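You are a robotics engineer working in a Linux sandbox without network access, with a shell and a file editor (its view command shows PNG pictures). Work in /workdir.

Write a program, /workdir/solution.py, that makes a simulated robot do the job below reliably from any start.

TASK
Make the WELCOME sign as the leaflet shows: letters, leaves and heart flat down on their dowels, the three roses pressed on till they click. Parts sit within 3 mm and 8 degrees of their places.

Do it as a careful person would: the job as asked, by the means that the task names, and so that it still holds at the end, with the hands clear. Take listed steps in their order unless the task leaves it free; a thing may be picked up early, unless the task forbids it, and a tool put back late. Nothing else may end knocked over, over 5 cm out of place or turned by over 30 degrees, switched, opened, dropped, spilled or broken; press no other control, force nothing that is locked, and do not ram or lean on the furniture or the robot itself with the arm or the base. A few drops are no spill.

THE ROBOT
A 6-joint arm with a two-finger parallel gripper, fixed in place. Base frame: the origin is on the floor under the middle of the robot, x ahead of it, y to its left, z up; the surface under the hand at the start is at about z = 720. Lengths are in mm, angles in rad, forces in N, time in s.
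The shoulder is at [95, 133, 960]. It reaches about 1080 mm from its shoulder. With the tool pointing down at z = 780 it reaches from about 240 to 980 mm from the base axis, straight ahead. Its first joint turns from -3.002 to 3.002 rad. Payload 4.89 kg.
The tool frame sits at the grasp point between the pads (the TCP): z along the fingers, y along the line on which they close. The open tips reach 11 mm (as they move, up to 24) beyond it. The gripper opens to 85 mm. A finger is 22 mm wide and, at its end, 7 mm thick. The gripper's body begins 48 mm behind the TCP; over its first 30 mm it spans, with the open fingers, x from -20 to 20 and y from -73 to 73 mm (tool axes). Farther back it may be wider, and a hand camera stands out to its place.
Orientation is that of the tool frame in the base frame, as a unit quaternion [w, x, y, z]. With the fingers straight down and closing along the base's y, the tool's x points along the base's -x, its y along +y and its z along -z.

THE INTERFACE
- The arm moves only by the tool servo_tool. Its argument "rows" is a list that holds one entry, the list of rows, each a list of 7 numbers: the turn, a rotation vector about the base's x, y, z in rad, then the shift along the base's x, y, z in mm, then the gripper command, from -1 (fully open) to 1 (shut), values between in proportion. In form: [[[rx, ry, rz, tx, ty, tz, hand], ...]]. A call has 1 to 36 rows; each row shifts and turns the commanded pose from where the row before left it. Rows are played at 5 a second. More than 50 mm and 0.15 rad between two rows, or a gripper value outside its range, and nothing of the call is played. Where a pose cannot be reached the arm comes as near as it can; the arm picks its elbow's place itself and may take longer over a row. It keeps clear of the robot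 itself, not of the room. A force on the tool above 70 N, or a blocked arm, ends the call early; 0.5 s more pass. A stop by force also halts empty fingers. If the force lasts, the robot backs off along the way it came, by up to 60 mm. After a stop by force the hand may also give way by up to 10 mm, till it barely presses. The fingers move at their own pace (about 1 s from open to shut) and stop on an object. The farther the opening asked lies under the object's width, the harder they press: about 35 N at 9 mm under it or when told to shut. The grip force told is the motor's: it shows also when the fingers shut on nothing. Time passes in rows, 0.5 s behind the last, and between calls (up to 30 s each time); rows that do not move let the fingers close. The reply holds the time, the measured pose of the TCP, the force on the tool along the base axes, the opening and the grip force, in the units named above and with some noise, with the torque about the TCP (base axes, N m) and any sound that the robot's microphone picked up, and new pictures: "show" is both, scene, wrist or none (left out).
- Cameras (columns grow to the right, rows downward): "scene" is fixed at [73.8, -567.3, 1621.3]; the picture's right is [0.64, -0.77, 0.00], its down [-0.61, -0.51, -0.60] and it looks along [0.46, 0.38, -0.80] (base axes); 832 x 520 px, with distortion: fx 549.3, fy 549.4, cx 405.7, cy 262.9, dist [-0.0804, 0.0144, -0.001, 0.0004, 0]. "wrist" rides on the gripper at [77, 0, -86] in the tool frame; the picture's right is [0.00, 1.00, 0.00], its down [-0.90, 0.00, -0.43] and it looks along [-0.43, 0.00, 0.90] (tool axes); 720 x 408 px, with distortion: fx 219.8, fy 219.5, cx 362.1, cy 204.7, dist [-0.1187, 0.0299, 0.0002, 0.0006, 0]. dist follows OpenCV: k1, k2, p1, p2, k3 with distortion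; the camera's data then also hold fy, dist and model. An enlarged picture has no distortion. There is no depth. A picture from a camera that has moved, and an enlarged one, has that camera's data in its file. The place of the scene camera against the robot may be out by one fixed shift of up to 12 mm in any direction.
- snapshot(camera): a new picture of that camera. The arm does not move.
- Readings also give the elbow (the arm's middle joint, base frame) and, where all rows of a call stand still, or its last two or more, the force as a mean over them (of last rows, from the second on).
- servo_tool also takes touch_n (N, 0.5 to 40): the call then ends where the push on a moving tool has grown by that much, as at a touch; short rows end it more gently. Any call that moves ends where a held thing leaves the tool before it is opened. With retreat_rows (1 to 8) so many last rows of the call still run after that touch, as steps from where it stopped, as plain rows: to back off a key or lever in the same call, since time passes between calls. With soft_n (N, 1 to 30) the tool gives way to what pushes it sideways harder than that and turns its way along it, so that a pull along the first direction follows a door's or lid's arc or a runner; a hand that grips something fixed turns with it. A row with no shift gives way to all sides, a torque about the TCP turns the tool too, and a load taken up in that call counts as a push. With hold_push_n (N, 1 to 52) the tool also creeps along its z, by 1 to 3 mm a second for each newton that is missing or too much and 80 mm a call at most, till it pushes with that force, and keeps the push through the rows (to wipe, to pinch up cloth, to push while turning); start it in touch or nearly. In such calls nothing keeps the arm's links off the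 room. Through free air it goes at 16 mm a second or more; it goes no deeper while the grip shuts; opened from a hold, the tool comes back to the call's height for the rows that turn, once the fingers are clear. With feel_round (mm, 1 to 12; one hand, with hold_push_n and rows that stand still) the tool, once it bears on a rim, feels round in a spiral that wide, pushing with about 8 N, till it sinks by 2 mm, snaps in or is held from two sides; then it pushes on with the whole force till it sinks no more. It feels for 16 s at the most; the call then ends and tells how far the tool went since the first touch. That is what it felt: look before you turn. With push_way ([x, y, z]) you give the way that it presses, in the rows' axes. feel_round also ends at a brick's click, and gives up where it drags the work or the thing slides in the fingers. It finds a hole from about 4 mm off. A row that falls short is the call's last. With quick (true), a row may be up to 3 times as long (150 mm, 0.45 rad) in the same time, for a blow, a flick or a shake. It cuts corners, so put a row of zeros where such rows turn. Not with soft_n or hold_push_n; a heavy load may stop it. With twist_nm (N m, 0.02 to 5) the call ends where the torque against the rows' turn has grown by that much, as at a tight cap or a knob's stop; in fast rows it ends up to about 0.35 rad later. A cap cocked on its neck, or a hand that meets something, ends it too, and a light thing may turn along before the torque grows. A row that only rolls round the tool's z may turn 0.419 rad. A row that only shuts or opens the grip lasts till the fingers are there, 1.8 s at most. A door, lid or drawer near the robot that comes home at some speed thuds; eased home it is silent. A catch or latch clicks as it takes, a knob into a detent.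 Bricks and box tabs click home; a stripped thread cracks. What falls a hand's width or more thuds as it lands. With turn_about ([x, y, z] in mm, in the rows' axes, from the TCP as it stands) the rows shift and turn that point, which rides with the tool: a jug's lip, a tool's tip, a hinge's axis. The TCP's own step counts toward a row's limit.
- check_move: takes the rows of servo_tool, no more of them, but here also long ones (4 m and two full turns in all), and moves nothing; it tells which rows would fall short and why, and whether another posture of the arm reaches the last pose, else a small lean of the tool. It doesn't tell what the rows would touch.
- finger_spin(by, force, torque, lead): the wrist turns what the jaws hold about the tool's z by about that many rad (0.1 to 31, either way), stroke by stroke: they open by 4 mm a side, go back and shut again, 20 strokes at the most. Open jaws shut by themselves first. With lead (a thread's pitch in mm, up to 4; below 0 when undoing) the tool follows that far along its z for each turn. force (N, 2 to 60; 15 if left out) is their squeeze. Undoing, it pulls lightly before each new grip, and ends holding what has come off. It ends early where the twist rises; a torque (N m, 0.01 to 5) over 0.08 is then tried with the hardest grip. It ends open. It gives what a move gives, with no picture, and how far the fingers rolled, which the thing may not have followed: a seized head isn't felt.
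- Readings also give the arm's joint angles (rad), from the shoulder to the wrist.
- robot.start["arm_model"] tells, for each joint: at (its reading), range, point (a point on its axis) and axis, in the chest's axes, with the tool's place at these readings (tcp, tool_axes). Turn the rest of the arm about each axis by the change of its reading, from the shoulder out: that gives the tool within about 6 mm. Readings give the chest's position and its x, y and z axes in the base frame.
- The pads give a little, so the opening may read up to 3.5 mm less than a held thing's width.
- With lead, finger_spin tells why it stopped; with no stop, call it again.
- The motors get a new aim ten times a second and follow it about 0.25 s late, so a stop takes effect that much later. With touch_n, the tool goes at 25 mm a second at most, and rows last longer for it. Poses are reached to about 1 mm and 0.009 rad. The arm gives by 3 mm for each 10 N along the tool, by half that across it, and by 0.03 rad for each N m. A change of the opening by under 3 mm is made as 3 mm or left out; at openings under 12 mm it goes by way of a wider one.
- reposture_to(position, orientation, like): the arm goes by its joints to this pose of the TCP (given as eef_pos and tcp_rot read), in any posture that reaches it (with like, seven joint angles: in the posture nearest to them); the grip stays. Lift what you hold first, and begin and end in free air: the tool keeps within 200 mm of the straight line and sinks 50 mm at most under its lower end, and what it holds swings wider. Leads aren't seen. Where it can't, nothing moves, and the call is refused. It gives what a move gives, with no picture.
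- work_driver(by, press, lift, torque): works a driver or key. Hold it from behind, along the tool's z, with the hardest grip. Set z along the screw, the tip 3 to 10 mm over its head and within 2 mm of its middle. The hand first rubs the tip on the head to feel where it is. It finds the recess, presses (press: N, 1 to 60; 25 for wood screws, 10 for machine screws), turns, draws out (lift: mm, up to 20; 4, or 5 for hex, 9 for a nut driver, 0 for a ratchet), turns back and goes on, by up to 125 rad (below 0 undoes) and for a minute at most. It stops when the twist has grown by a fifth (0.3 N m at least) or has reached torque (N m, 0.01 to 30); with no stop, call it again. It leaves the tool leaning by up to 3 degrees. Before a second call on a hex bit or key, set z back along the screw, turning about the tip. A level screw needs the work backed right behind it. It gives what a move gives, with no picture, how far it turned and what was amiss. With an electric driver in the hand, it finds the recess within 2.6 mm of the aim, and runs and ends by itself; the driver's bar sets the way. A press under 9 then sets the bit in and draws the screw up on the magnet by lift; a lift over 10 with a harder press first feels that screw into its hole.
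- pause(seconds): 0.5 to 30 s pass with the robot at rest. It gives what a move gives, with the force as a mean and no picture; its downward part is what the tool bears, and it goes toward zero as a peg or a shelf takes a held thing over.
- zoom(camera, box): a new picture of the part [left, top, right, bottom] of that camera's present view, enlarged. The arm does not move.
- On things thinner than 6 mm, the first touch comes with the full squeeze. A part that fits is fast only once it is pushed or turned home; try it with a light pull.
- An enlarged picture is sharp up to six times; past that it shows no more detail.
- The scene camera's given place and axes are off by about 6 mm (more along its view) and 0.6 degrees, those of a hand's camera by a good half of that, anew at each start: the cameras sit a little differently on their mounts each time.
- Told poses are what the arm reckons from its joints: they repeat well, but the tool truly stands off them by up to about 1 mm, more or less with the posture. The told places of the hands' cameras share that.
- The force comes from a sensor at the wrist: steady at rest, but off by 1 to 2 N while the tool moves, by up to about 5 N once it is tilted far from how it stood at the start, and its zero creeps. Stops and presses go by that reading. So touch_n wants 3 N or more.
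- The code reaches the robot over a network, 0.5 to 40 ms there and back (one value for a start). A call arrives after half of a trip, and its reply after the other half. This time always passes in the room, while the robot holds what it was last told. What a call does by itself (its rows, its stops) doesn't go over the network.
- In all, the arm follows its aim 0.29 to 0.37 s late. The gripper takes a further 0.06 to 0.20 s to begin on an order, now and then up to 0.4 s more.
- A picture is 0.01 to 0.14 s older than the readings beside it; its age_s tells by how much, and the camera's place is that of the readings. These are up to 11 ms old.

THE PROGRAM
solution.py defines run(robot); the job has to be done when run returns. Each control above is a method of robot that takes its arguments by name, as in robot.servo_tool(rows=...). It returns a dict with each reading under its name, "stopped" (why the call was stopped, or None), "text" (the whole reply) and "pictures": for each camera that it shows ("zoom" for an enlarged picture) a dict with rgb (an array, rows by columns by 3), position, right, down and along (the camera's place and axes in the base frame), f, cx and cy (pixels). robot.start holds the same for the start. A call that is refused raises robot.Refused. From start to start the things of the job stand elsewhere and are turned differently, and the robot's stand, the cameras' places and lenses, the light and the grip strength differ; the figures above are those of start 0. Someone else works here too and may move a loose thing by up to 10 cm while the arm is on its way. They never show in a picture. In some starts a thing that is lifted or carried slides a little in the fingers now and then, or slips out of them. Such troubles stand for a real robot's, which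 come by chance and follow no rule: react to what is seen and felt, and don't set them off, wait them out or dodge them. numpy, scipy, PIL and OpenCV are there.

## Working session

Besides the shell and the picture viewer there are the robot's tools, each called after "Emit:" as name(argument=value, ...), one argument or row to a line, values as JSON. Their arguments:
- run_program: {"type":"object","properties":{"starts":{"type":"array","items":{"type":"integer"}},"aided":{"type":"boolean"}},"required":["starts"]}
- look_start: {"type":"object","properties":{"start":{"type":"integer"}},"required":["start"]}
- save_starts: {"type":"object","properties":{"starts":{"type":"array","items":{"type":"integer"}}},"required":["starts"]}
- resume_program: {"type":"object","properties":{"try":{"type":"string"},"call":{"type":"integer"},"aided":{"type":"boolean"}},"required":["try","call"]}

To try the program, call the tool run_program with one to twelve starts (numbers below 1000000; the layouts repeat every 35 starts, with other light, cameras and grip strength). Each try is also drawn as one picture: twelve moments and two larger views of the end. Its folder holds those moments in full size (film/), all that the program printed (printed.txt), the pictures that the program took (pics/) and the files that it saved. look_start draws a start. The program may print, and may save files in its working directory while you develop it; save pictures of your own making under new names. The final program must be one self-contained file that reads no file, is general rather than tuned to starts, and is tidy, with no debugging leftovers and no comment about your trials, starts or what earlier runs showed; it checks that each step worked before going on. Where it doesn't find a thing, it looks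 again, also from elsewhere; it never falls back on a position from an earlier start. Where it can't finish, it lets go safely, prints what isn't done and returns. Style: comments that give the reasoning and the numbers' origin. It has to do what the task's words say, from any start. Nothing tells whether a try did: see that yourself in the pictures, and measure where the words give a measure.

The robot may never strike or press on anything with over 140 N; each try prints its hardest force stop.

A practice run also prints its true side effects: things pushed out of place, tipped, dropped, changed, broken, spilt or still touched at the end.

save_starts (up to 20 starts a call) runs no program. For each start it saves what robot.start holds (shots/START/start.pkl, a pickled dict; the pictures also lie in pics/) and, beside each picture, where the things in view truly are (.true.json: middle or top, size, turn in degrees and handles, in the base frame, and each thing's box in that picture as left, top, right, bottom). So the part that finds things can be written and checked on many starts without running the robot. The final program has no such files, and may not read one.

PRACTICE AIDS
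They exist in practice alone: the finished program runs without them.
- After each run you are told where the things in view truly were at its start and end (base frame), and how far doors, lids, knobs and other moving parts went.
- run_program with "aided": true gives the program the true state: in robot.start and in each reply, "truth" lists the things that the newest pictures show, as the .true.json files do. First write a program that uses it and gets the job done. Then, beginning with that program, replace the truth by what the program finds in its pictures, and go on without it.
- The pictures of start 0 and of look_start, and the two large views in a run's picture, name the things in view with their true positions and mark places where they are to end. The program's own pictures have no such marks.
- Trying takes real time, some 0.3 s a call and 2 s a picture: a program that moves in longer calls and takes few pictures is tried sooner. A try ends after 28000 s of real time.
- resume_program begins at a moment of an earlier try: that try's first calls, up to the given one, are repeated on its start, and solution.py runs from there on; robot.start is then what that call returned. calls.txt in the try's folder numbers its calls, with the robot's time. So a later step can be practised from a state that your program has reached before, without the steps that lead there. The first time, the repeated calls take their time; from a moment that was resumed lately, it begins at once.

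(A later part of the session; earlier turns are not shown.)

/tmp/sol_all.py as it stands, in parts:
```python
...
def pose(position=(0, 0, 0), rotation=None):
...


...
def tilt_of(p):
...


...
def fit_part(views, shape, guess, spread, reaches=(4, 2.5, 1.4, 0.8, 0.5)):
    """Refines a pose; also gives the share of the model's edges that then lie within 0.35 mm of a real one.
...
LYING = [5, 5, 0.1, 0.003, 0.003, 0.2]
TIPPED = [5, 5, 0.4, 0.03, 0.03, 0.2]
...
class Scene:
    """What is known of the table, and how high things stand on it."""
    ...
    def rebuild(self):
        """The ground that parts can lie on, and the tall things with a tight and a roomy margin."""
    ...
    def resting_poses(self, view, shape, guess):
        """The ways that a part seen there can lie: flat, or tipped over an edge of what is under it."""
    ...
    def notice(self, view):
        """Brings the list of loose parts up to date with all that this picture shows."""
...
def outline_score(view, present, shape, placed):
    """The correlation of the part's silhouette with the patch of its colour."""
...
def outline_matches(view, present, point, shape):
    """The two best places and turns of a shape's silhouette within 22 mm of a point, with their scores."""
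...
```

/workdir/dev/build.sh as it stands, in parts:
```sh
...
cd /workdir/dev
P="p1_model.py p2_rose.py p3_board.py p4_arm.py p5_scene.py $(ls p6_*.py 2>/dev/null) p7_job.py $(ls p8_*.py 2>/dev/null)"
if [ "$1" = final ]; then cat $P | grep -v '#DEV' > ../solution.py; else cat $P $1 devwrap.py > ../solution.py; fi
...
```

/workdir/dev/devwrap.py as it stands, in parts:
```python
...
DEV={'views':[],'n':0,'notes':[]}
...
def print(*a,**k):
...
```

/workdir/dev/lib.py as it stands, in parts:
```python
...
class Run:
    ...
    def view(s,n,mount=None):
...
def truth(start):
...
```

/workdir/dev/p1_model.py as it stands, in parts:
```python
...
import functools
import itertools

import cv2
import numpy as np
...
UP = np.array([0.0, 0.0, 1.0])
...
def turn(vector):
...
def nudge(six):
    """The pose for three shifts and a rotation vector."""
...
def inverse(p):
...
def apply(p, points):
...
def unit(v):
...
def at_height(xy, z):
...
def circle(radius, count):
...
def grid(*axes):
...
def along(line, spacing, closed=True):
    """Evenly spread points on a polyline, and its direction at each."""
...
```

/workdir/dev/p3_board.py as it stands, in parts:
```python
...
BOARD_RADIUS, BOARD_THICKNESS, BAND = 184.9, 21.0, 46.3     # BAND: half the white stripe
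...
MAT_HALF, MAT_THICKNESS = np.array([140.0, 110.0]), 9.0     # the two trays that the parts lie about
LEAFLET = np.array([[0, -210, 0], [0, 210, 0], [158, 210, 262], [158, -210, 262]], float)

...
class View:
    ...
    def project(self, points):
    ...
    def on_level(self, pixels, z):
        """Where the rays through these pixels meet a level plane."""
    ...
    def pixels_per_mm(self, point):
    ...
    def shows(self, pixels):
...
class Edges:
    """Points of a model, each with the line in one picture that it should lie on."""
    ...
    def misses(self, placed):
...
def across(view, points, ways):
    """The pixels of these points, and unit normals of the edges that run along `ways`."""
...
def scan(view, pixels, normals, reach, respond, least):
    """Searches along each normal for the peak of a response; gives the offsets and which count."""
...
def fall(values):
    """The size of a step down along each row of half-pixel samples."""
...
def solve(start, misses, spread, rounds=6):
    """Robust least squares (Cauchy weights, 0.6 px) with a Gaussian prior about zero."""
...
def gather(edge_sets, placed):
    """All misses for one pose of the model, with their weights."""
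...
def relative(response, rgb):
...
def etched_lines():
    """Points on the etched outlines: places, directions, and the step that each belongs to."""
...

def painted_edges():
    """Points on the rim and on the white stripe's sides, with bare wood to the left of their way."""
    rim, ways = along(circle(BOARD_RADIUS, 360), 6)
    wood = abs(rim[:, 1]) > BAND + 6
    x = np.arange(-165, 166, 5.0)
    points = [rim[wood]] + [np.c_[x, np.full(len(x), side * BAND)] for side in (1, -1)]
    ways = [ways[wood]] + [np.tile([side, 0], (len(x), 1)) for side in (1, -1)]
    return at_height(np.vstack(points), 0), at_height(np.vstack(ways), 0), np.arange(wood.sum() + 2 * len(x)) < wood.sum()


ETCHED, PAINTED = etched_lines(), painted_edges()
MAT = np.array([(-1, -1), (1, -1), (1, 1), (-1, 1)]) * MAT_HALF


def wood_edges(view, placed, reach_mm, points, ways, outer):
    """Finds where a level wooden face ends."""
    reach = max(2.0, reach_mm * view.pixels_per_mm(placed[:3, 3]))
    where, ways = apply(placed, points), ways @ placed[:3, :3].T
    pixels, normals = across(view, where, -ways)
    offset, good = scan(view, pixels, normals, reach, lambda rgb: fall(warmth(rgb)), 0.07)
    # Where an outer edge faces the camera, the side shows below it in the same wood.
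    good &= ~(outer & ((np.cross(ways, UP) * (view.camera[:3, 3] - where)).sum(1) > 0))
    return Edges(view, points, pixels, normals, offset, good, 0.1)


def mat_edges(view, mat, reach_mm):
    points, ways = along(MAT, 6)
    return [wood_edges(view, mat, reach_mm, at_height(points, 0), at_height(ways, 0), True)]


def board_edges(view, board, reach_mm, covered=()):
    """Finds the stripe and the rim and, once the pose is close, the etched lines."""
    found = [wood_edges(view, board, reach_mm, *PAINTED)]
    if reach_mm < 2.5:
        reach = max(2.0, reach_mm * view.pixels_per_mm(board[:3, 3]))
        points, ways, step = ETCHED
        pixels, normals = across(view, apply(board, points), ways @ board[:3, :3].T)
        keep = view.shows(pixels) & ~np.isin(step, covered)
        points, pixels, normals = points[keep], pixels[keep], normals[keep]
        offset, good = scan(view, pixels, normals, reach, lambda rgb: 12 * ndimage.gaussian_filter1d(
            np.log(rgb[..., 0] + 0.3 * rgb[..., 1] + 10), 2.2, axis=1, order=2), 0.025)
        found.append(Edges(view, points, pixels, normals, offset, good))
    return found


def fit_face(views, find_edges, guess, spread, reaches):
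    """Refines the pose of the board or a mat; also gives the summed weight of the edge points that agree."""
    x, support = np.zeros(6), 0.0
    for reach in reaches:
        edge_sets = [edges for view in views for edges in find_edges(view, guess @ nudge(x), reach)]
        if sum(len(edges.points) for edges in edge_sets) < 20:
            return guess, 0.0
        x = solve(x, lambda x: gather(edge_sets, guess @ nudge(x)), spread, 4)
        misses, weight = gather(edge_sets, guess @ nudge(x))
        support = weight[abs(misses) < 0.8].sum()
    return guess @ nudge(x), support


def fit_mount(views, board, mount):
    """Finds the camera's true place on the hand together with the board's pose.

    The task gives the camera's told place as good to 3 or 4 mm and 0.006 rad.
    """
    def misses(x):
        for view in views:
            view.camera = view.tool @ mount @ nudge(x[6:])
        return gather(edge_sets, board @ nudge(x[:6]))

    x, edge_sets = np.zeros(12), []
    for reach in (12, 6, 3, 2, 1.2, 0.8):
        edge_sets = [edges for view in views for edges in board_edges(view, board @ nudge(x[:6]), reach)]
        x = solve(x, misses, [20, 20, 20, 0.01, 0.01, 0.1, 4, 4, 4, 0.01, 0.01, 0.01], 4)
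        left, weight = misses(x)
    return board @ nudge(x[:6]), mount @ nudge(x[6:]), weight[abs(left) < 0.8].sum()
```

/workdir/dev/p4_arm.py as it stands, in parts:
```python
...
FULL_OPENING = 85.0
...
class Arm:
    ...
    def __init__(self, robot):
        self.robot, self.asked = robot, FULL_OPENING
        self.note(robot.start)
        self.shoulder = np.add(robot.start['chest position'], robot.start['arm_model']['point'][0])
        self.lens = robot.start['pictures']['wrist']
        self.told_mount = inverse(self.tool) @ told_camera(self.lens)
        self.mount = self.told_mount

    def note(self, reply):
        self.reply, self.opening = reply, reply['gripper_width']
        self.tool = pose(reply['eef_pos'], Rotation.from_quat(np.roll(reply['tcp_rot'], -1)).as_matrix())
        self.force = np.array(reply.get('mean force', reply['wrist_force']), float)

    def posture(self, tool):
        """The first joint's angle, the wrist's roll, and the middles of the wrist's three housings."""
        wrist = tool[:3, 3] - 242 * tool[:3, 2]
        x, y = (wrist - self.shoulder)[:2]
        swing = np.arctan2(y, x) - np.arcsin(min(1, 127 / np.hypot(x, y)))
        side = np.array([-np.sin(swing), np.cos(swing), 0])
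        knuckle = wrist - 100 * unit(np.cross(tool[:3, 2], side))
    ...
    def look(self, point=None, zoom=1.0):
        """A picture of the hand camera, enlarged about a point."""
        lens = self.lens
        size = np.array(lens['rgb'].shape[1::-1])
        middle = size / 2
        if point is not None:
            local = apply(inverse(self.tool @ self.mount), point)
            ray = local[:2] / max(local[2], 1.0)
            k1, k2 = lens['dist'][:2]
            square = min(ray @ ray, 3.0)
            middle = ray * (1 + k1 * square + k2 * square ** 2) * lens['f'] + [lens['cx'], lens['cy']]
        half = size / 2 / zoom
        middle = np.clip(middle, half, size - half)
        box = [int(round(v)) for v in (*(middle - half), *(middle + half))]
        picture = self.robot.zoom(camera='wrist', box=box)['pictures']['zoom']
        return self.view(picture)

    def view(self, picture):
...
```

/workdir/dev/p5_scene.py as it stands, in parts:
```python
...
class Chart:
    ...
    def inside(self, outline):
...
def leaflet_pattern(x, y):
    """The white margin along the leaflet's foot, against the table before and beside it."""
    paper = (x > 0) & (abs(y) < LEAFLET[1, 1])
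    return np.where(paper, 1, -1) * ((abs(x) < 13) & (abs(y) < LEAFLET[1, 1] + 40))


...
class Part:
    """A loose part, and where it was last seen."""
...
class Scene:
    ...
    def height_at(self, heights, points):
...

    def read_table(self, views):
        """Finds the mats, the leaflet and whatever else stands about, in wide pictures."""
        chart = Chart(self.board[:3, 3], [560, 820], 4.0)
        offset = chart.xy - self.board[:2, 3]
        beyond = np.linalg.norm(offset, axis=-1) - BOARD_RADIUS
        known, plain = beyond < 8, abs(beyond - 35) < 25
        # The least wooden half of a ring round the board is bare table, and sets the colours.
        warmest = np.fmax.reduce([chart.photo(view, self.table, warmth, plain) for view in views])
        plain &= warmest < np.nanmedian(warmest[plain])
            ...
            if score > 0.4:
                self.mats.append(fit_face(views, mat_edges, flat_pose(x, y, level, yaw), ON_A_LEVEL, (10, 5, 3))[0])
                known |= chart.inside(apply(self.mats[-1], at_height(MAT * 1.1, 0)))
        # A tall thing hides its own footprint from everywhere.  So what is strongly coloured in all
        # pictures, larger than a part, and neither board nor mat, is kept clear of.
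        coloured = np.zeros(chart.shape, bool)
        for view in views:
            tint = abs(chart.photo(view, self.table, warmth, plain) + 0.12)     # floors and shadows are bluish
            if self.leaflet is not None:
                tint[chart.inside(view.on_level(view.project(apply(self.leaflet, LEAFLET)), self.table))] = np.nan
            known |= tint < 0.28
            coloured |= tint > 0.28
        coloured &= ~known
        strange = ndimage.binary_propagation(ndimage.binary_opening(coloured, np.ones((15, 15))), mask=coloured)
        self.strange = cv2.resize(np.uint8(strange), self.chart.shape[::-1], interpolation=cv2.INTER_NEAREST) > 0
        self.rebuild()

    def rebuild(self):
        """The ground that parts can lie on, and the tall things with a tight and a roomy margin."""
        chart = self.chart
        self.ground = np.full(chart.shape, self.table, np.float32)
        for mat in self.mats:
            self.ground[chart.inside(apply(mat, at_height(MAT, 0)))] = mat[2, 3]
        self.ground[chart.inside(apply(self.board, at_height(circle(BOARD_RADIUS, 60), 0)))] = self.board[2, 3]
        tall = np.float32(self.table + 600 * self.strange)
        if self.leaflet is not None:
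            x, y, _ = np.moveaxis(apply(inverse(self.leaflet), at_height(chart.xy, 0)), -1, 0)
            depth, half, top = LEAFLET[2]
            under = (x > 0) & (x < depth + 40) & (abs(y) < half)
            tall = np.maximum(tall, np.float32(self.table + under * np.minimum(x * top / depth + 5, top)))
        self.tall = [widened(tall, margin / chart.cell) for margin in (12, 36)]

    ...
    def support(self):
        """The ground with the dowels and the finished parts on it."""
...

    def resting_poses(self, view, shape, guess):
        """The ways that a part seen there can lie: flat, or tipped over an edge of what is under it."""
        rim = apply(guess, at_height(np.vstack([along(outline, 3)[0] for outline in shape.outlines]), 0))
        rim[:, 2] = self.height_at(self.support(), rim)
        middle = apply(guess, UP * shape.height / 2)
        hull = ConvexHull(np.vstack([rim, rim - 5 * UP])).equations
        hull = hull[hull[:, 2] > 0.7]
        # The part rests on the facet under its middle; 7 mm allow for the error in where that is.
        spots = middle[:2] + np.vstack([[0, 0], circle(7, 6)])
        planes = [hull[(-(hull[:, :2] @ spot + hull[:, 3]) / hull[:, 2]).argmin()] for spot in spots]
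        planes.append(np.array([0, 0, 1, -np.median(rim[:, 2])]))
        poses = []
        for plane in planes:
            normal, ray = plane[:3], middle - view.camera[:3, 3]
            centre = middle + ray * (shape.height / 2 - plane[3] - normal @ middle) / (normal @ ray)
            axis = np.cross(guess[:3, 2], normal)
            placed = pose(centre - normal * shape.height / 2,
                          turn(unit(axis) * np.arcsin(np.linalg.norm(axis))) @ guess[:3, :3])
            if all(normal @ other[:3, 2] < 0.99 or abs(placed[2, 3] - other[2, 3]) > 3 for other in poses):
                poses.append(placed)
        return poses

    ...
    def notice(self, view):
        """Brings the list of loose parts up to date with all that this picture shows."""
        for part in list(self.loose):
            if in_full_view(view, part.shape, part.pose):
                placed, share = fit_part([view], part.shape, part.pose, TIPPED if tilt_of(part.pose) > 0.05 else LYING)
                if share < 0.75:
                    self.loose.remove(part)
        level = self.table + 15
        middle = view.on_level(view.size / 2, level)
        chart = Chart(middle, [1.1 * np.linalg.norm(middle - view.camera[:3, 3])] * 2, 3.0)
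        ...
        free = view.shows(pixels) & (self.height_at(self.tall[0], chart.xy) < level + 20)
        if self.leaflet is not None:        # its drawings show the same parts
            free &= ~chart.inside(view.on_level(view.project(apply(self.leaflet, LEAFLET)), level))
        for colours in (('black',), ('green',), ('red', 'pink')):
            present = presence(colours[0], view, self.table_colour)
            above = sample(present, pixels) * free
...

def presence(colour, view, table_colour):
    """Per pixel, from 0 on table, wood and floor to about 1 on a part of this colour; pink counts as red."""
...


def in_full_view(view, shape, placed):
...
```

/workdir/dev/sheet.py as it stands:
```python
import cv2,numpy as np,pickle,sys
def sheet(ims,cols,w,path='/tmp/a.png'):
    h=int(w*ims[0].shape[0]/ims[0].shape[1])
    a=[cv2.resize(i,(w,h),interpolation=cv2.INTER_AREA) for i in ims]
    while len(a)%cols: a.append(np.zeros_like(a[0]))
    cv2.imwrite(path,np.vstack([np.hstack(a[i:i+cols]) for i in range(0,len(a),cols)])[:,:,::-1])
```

View /tmp/a.png

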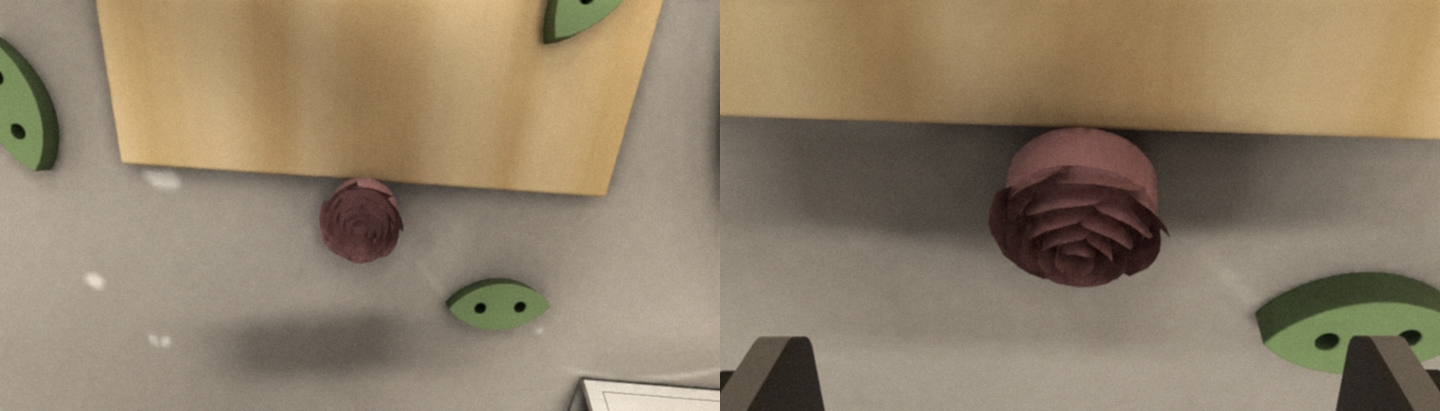

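```bash
cd /workdir/dev; python3 - <<'E'
from lib import *
import os
for s in sorted(map(int,os.listdir('/workdir/shots'))):
    print(s,[(t['name'][:5],t['yaw'],t['tilt']) for t in truth(s) if 'rose' in t['name'] or 'board' in t['name']])
E
```

```text
0 [('round', -90.0, 0), ('large', 0.0, 0)]
1 [('round', -90.0, 0), ('large', 0.0, 0)]
2 [('round', -90.0, 0), ('large', 78.0, 0)]
3 [('round', -90.0, 0), ('large', 0.0, 0)]
4 [('round', -90.0, 0), ('large', -1.0, 0)]
5 [('round', -89.0, 0), ('large', 0.0, 0)]
6 [('round', -90.0, 0), ('large', 0.0, 0)]
7 [('round', -90.0, 0), ('large', 0.0, 0)]
8 [('round', -90.0, 0), ('large', 89.0, 0)]
9 [('round', -91.0, 0), ('large', -173.0, 0)]
10 [('round', -91.0, 0), ('large', 1.0, 0)]
11 [('round', -90.0, 0), ('large', -1.0, 0)]
12 [('round', -90.0, 0), ('large', 0.0, 0)]
13 [('round', -91.0, 0), ('large', -48.0, 0)]
14 [('round', -89.0, 0), ('large', 10.0, 0)]
15 [('round', -89.0, 0), ('large', 0.0, 0)]
16 [('round', -90.0, 0), ('large', 27.0, 0)]
17 [('round', -90.0, 0), ('large', -116.0, 0)]
18 [('round', -90.0, 0), ('large', -61.0, 0)]
19 [('round', -93.0, 0), ('large', 0.0, 0)]
```

```bash
cd /workdir/dev; cat t7.py; cat > t13.py <<'E'
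from lib import *
r=Run('007_start0')
sc=Scene(r.m['board']); sc.mats=r.m['mats']; sc.leaflet=r.m['leaflet']; sc.rebuild()
v=r.view(743)
sc.table_colour=np.array([150,140,130.])
_id=sc.identify
def ident(view,present,point,shapes):
    print('identify at',point,[s.name for s in shapes])
    guesses = sorted((g for shape in shapes for g in outline_matches(view, present, point, shape)),key=lambda g:-g[0])
    for score,shape,g in guesses[:4]:
        for st in sc.resting_poses(view,shape,g):
            P,share=fit_part([view],shape,st,TIPPED if tilt_of(st)>.03 else LYING)
            print('   ',shape.name,round(score,2),st[:3,3],np.degrees(tilt_of(st)).round(),share,outline_score(view,present,shape,P))
    return _id(view,present,point,shapes)
sc.identify=ident
sc.notice(v); print([(p.shape.name,p.pose[:3,3]) for p in sc.loose])
E
python3 t13.py
```

```text
from lib import *
import time
ims=[]
for d in sorted(glob.glob('/workdir/runs/'+sys.argv[1]+'_*')):
    r=Run(os.path.basename(d)); t0=time.time()
    wide=[r.view(n) for n,v in r.meta.items() if v['f']<260 and v['tag']!='spot_board'][:9]
    sc=Scene(r.m['board']); sc.read_table(wide)
    vs=[r.view(n) for n,v in r.meta.items() if v['f']>260 and v['tag'] in('run','survey')][:4]
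    for v in vs: sc.notice(v)
    T=truth(r.start); out=[]
    for p in sc.loose:
        t=min(T,key=lambda t:np.hypot(*(np.array(t['centre'][:2])-p.middle[:2])))
        d=p.middle-t['centre']; ok=t['name'].lower().endswith(p.shape.name.lower())
        dy=(np.degrees(yaw_of(p.pose))-t['yaw']+180/len(p.shape.turns))%(360/len(p.shape.turns))-180/len(p.shape.turns)
        if p.shape.name=='small rose' and not ok and np.hypot(*d[:2])>20: out.append(f"sr({p.share:.2f},{p.merit:.2f},tilt {np.degrees(tilt_of(p.pose)):.0f})"); continue
        bad=not ok or abs(d).max()>2.2 or (abs(dy)>4 and isinstance(p.shape,Flat)) or abs(np.degrees(tilt_of(p.pose))-t['tilt'])>4
        if bad or p.share<.8: out.append(f"{'BAD ' if bad else ''}{p.shape.name}{'' if ok else '!='+t['name']} {p.share:.2f} {p.merit:.2f}"+(f" d{d.round(1)} yaw{dy:.0f} tilt {np.degrees(tilt_of(p.pose)):.0f}/{t['tilt']}" if bad else ''))
    print(r.start,len(sc.loose),'%.0fs'%(time.time()-t0),'missing',[(t['name'],t['centre'],t['tilt']) for t in T if 'board' not in t['name'] and 'leaflet' not in t['name'] and all(np.hypot(*(np.array(t['centre'][:2])-p.middle[:2]))>10 for p in sc.loose)],'; '.join(out))
identify at [615.13 -33.04 740.85] ['letter W', 'letter E', 'letter L', 'letter C', 'letter O', 'letter M']
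    letter L 0.46 [639.01 -21.51 745.74] 15.0 0.5217391304347826 0.5732395
    letter L 0.46 [637.93 -19.51 749.2 ] 40.0 0.49586776859504134 0.46134096
    letter L 0.46 [636.58 -22.95 740.85] 0.0 0.9032258064516129 0.61347795
    letter E 0.31 [636.58 -22.95 740.85] 0.0 0.39372822299651566 0.4499161
    letter E 0.3 [638.47 -20.87 746.37] 11.0 0.21363636363636362 0.36440903
    letter E 0.3 [637.87 -21.76 746.33] 13.0 0.18681318681318682 0.29229558
    letter E 0.3 [639.77 -19.63 747.24] 18.0 0.27155172413793105 0.3972683
    letter E 0.3 [636.62 -21.29 740.85] 0.0 0.325 0.42954007
    letter L 0.28 [603.6  -22.48 746.06] 9.0 0.6746987951807228 0.34848514
    letter L 0.28 [603.02 -21.2  746.57] 17.0 0.5487804878048781 0.30358455
    letter L 0.28 [610.83 -26.59 754.99] 31.0 0.28 0.22038606
    letter L 0.28 [599.25 -22.84 740.85] 0.0 0.7358490566037735 0.35955274
[]
```

```bash
cd /workdir/dev; cat > t13.py <<'E'
from lib import *
r=Run('008_start0')
print([(n,v['tag']) for n,v in r.meta.items()][:24])
sheet([r.view(n).raw for n in (37,38,55,9)],2,720)
E
python3 t13.py
```

```text
[(4, 'spot_board'), (6, 'calibrate'), (7, 'calibrate'), (9, 'calibrate'), (10, 'calibrate'), (12, 'calibrate'), (13, 'calibrate'), (15, 'calibrate'), (16, 'calibrate'), (18, 'calibrate'), (19, 'calibrate'), (21, 'look_round'), (23, 'look_round'), (24, 'look_round'), (26, 'look_round'), (27, 'look_round'), (29, 'find'), (31, 'take'), (37, 'measure_held'), (38, 'sight_board'), (55, 'sits'), (57, 'find'), (59, 'take'), (64, 'find')]
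```

View /tmp/a.png

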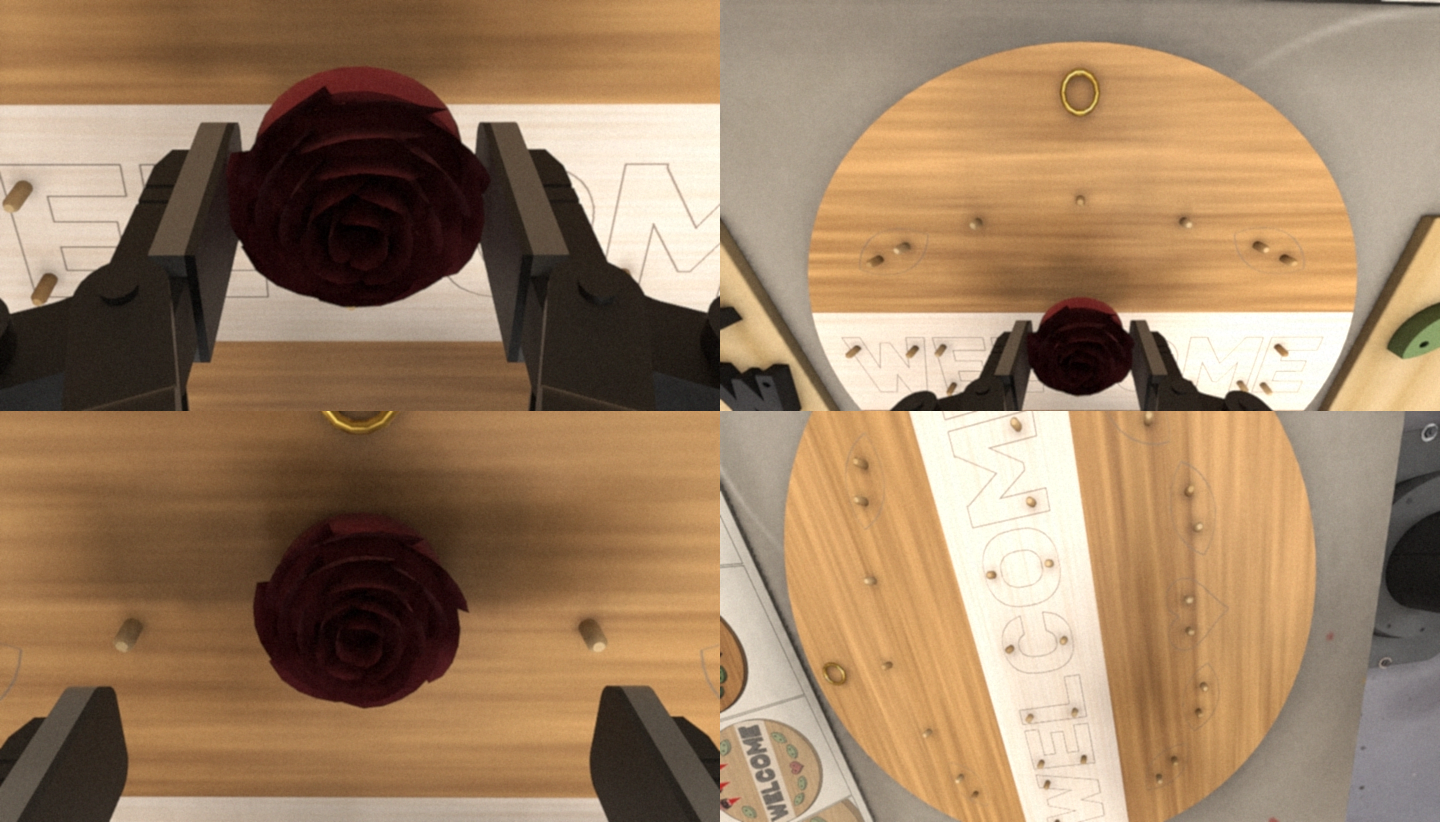

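```bash
cd /workdir/dev; python3 - <<'E'
import re
def sub(f,a,b,n=1):
    s=open(f).read(); assert s.count(a)>=1,(f,a); open(f,'w').write(s.replace(a,b) if n==0 else s.replace(a,b,n))
# ---- p1
sub('p1_model.py','import itertools\n','import itertools\nimport re\n')
# ---- p3: rim and stripe apart; linear wood edge; shares
s=open('p3_board.py').read()
a=s.index('def painted_edges():'); b=s.index('MAT = np.array([(-1, -1)')
s=s[:a]+'''def wooden_edges():
    """Points on the rim, and on the white stripe's sides, with bare wood to the left of their way."""
    rim, ways = (at_height(column, 0) for column in along(circle(BOARD_RADIUS, 360), 6))
    bare = abs(rim[:, 1]) > BAND + 6
    stripe = grid(np.arange(-165, 166, 5.0), [BAND, -BAND], [0])
    return (rim[bare], ways[bare]), (stripe, np.cross(np.sign(stripe) * [0, 1, 0], UP))


ETCHED, (RIM, STRIPE) = etched_lines(), wooden_edges()
'''+s[b:]
a=s.index('def wood_edges('); b=s.index('def mat_edges(')
s=s[:a]+'''def wood_edges(view, placed, reach_mm, points, ways, outer):
    """Finds where a level wooden face ends."""
    reach = max(2.0, reach_mm * view.pixels_per_mm(placed[:3, 3]))
    where, ways = apply(placed, points), ways @ placed[:3, :3].T
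    pixels, normals = across(view, where, -ways)
    # Where an outer edge faces the camera, the side shows below it in the same wood.
    keep = view.shows(pixels) & ~(outer & ((np.cross(ways, UP) * (view.camera[:3, 3] - where)).sum(1) > 0))
    points, pixels, normals = points[keep], pixels[keep], normals[keep]
    found = scan(view, pixels, normals, reach, lambda rgb: relative(fall(rgb[..., 0] - rgb[..., 2]), rgb), 0.06)
    return Edges(view, points, pixels, normals, *found, 0.2)


'''+s[b:]
s=s.replace("found = [wood_edges(view, board, reach_mm, *PAINTED)]","found = [wood_edges(view, board, reach_mm, *RIM, True), wood_edges(view, board, reach_mm, *STRIPE, False)]")
a=s.index('def fit_face('); b=s.index('def fit_mount(')
s=s[:a]+'''def fit_face(views, find_edges, guess, spread, reaches):
    """Refines the pose of the board or a mat; also gives, for each set of edges, the share that agrees."""
    x = np.zeros(6)
    for reach in reaches:
        edge_sets = [edges for view in views for edges in find_edges(view, guess @ nudge(x), reach)]
        if sum(len(edges.points) for edges in edge_sets) < 20:
            return guess, [0.0] * len(edge_sets)
        x = solve(x, lambda x: gather(edge_sets, guess @ nudge(x)), spread, 4)
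    placed = guess @ nudge(x)
    return placed, [(abs(edges.misses(placed)) < 1.2).sum() / (edges.sought + 3) for edges in edge_sets]


'''+s[b:]
open('p3_board.py','w').write(s)
# ---- p4: sounds
sub('p4_arm.py',"self.robot, self.asked = robot, FULL_OPENING","self.robot, self.asked, self.clicks = robot, FULL_OPENING, 0")
sub('p4_arm.py',"""reply['wrist_force']), float)
""","""reply['wrist_force']), float)
        self.listen(reply)

    def listen(self, reply):
        \"\"\"Counts the roses that are fast: one snaps as it clicks home, and pops if it comes off again.\"\"\"
        for sound in re.findall('snap|click|pop', str(reply.get('heard', ''))):
            self.clicks += -1 if sound == 'pop' else 1
""")
sub('p4_arm.py',"""        picture = self.robot.zoom(camera='wrist', box=box)['pictures']['zoom']
        return self.view(picture)
""","""        reply = self.robot.zoom(camera='wrist', box=box)
        self.listen(reply)
        return self.view(reply['pictures']['zoom'])
""")
# ---- p5
s=open('p5_scene.py').read()
s=s.replace("""            if self.leaflet is not None:
                tint[chart.inside(view.on_level(view.project(apply(self.leaflet, LEAFLET)), self.table))] = np.nan
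""","""            tint[self.behind_leaflet(view, at_height(chart.xy, self.table))] = np.nan
""")
s=s.replace("""        if self.leaflet is not None:        # its drawings show the same parts
            free &= ~chart.inside(view.on_level(view.project(apply(self.leaflet, LEAFLET)), level))
""","""        free &= ~self.behind_leaflet(view, at_height(chart.xy, level))      # its drawings show the same parts
""")
s=s.replace("""    def read_table(self, views):""","""    def behind_leaflet(self, view, points):
        if self.leaflet is None:
            return np.zeros(points.shape[:-1], bool)
        eye, points = (apply(inverse(self.leaflet), p) for p in (view.camera[:3, 3], points))
        depth, half, top = LEAFLET
        way = (eye @ [-top, 0, depth]) / ((eye - points) @ [-top, 0, depth])
        hit = eye + way[..., None] * (points - eye)
        return (way > 0) & (way < 1) & (abs(hit[..., 1]) < half + 8) & (hit[..., 2] < top + 8)

    def read_table(self, views):""")
s=s.replace("depth, half, top = LEAFLET[2]","depth, half, top = LEAFLET").replace("LEAFLET[1, 1]","LEAFLET[1]")
a=s.index('    def resting_poses('); b=s.index('        level = self.table + 15')
s=s[:a]+'''    def resting_poses(self, view, shape, guess, any_way):
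        """The ways that a part seen there can lie: on what is known to be under it, or else tipped any way."""
        rim = apply(guess, at_height(np.vstack([along(outline, 3)[0] for outline in shape.outlines]), 0))
        rim[:, 2] = self.height_at(self.support(), rim)
        middle = apply(guess, UP * shape.height / 2)
        if any_way:
            normals = unit(at_height(circle(0.33, 7), 1))
            planes = [np.r_[normal, -(at_height(rim[:, :2], rim[:, 2].min()) @ normal).max()] for normal in normals]
        else:
            hull = ConvexHull(np.vstack([rim, rim - 5 * UP])).equations
            hull = hull[hull[:, 2] > 0.7]
            # The part rests on the facet under its middle; 7 mm allow for the error in where that is.
            spots = middle[:2] + np.vstack([[0, 0], circle(7, 6)])
            planes = [np.r_[UP, -np.median(rim[:, 2])]]
            planes += [hull[(-(hull[:, :2] @ spot + hull[:, 3]) / hull[:, 2]).argmin()] for spot in spots]
        poses = []
        for plane in planes:
            normal, ray = plane[:3], middle - view.camera[:3, 3]
            centre = middle + ray * (shape.height / 2 - plane[3] - normal @ middle) / (normal @ ray)
            axis = np.cross(guess[:3, 2], normal)
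            placed = pose(centre - normal * shape.height / 2,
                          turn(unit(axis) * np.arcsin(np.linalg.norm(axis))) @ guess[:3, :3])
            if all(normal @ other[:3, 2] < 0.99 or abs(placed[2, 3] - other[2, 3]) > 3 for other in poses):
                poses.append(placed)
        return poses

    def identify(self, view, present, point, shapes):
        """The part that best explains a patch of colour, or None."""
        guesses = sorted((guess for shape in shapes for guess in outline_matches(view, present, point, shape)),
                         key=lambda guess: -guess[0])
        guesses = [guess for guess in guesses[:8] if guess[0] > max(0.2, 0.7 * guesses[0][0])]
        best, part = 0.0, None
        for any_way, enough, count in ((False, 1.3, 8), (True, 1.15, 3)):
            for _, shape, guess in guesses[:count]:
                if best > enough:
                    break
                for start in self.resting_poses(view, shape, guess, any_way):
                    placed, share = refit(view, shape, start)
                    merit = share + 0.5 * outline_score(view, present, shape, placed) - 0.02 * tipped(start) - 0.05 * any_way
                    if merit > best and share > 0.55 and in_full_view(view, shape, placed):
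                        best, part = merit, Part(shape, placed)
                        part.share, part.merit = share, merit #DEV
        return part if best > 0.85 else None

    def notice(self, view):
        """Brings the list of loose parts up to date with all that this picture shows."""
        for part in list(self.loose):
            if in_full_view(view, part.shape, part.pose) and refit(view, part.shape, part.pose)[1] < 0.75:
                self.loose.remove(part)
'''+s[b:]
s=s.replace('''def presence(colour''','''def tipped(placed):
    return tilt_of(placed) > 0.05


def refit(view, shape, placed):
    return fit_part([view], shape, placed, TIPPED if tipped(placed) else LYING)


def presence(colour''')
open('p5_scene.py','w').write(s)
sub('p3_board.py',"LEAFLET = np.array([[0, -210, 0], [0, 210, 0], [158, 210, 262], [158, -210, 262]], float)","LEAFLET = (158.0, 210.0, 262.0)     # its top corners, from the middle of its foot")
E
cat >> t13.py <<'E'
E
cat > t13.py <<'E'
from lib import *
import time
for run,ns in (('007_start0',(743,773)),('008_start0',(57,59,64,66))):
  r=Run(run)
  for n in ns:
    sc=Scene(r.m['board']); sc.mats=r.m['mats']; sc.leaflet=r.m['leaflet']; sc.rebuild()
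    v=r.view(n); t=time.time()
    sc.table_colour=np.array([150,140,130.])
    sc.notice(v); print(n,'%.1fs'%(time.time()-t),[(p.shape.name,p.pose[:3,3].round(1),round(np.degrees(tilt_of(p.pose))),round(p.share,2),round(p.merit,2)) for p in sc.loose])
E
python3 t13.py; python3 t7.py 006
```

```text
743 1.1s [('large rose', array([755.9, -69.3, 740.7]), 0, np.float64(1.0), np.float64(1.46))]
773 2.0s [('letter L', array([637.4, -22.4, 740.8]), 0, np.float64(0.87), np.float64(1.29)), ('letter L', array([637.8,  -1.2, 740.9]), 0, np.float64(0.69), np.float64(1.03)), ('small rose', array([744.3, -11. , 740.9]), 0, np.float64(0.97), np.float64(1.42)), ('large rose', array([755.6, -68.9, 740.8]), 0, np.float64(0.99), np.float64(1.46))]
57 0.8s [('leaf', array([ 800.7, -318.6,  719.9]), 0, np.float64(0.99), np.float64(1.45)), ('small rose', array([ 758.5, -390.7,  725.5]), 20, np.float64(0.94), np.float64(1.32))]
59 1.2s [('small rose', array([ 758.1, -391. ,  725.6]), 19, np.float64(0.92), np.float64(1.31))]
64 0.8s [('leaf', array([ 800.8, -318.7,  719.9]), 0, np.float64(0.97), np.float64(1.42)), ('small rose', array([ 758.6, -390.8,  725.4]), 20, np.float64(0.91), np.float64(1.29))]
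66 1.2s [('small rose', array([ 758.2, -390.9,  725.6]), 18, np.float64(0.93), np.float64(1.3))]
1 17 9s missing [] sr(0.95,1.37,tilt 27); sr(0.93,1.36,tilt 0)
11 17 13s missing [] BAD leaf 0.99 1.41 d[-2.5  1.9  0.4] yaw2 tilt 0/0; sr(0.93,1.37,tilt 21); sr(0.92,1.36,tilt 0); BAD letter E 0.97 1.39 d[1.9 2.7 0.4] yaw1 tilt 0/0; BAD letter C 0.99 1.42 d[-2.4  1.3  0.4] yaw1 tilt 0/0; letter E 0.78 1.16
2 17 14s missing [] leaf 0.78 1.21; sr(0.84,1.28,tilt 0); sr(0.90,1.33,tilt 28); letter E 0.67 0.96; letter M 0.73 1.01
3 17 12s missing [] sr(0.93,1.38,tilt 0); sr(0.94,1.39,tilt 0)
5 17 12s missing [] sr(0.99,1.43,tilt 0); sr(0.95,1.38,tilt 0); letter L 0.78 1.17
8 16 11s missing [] sr(0.97,1.43,tilt 0)
```

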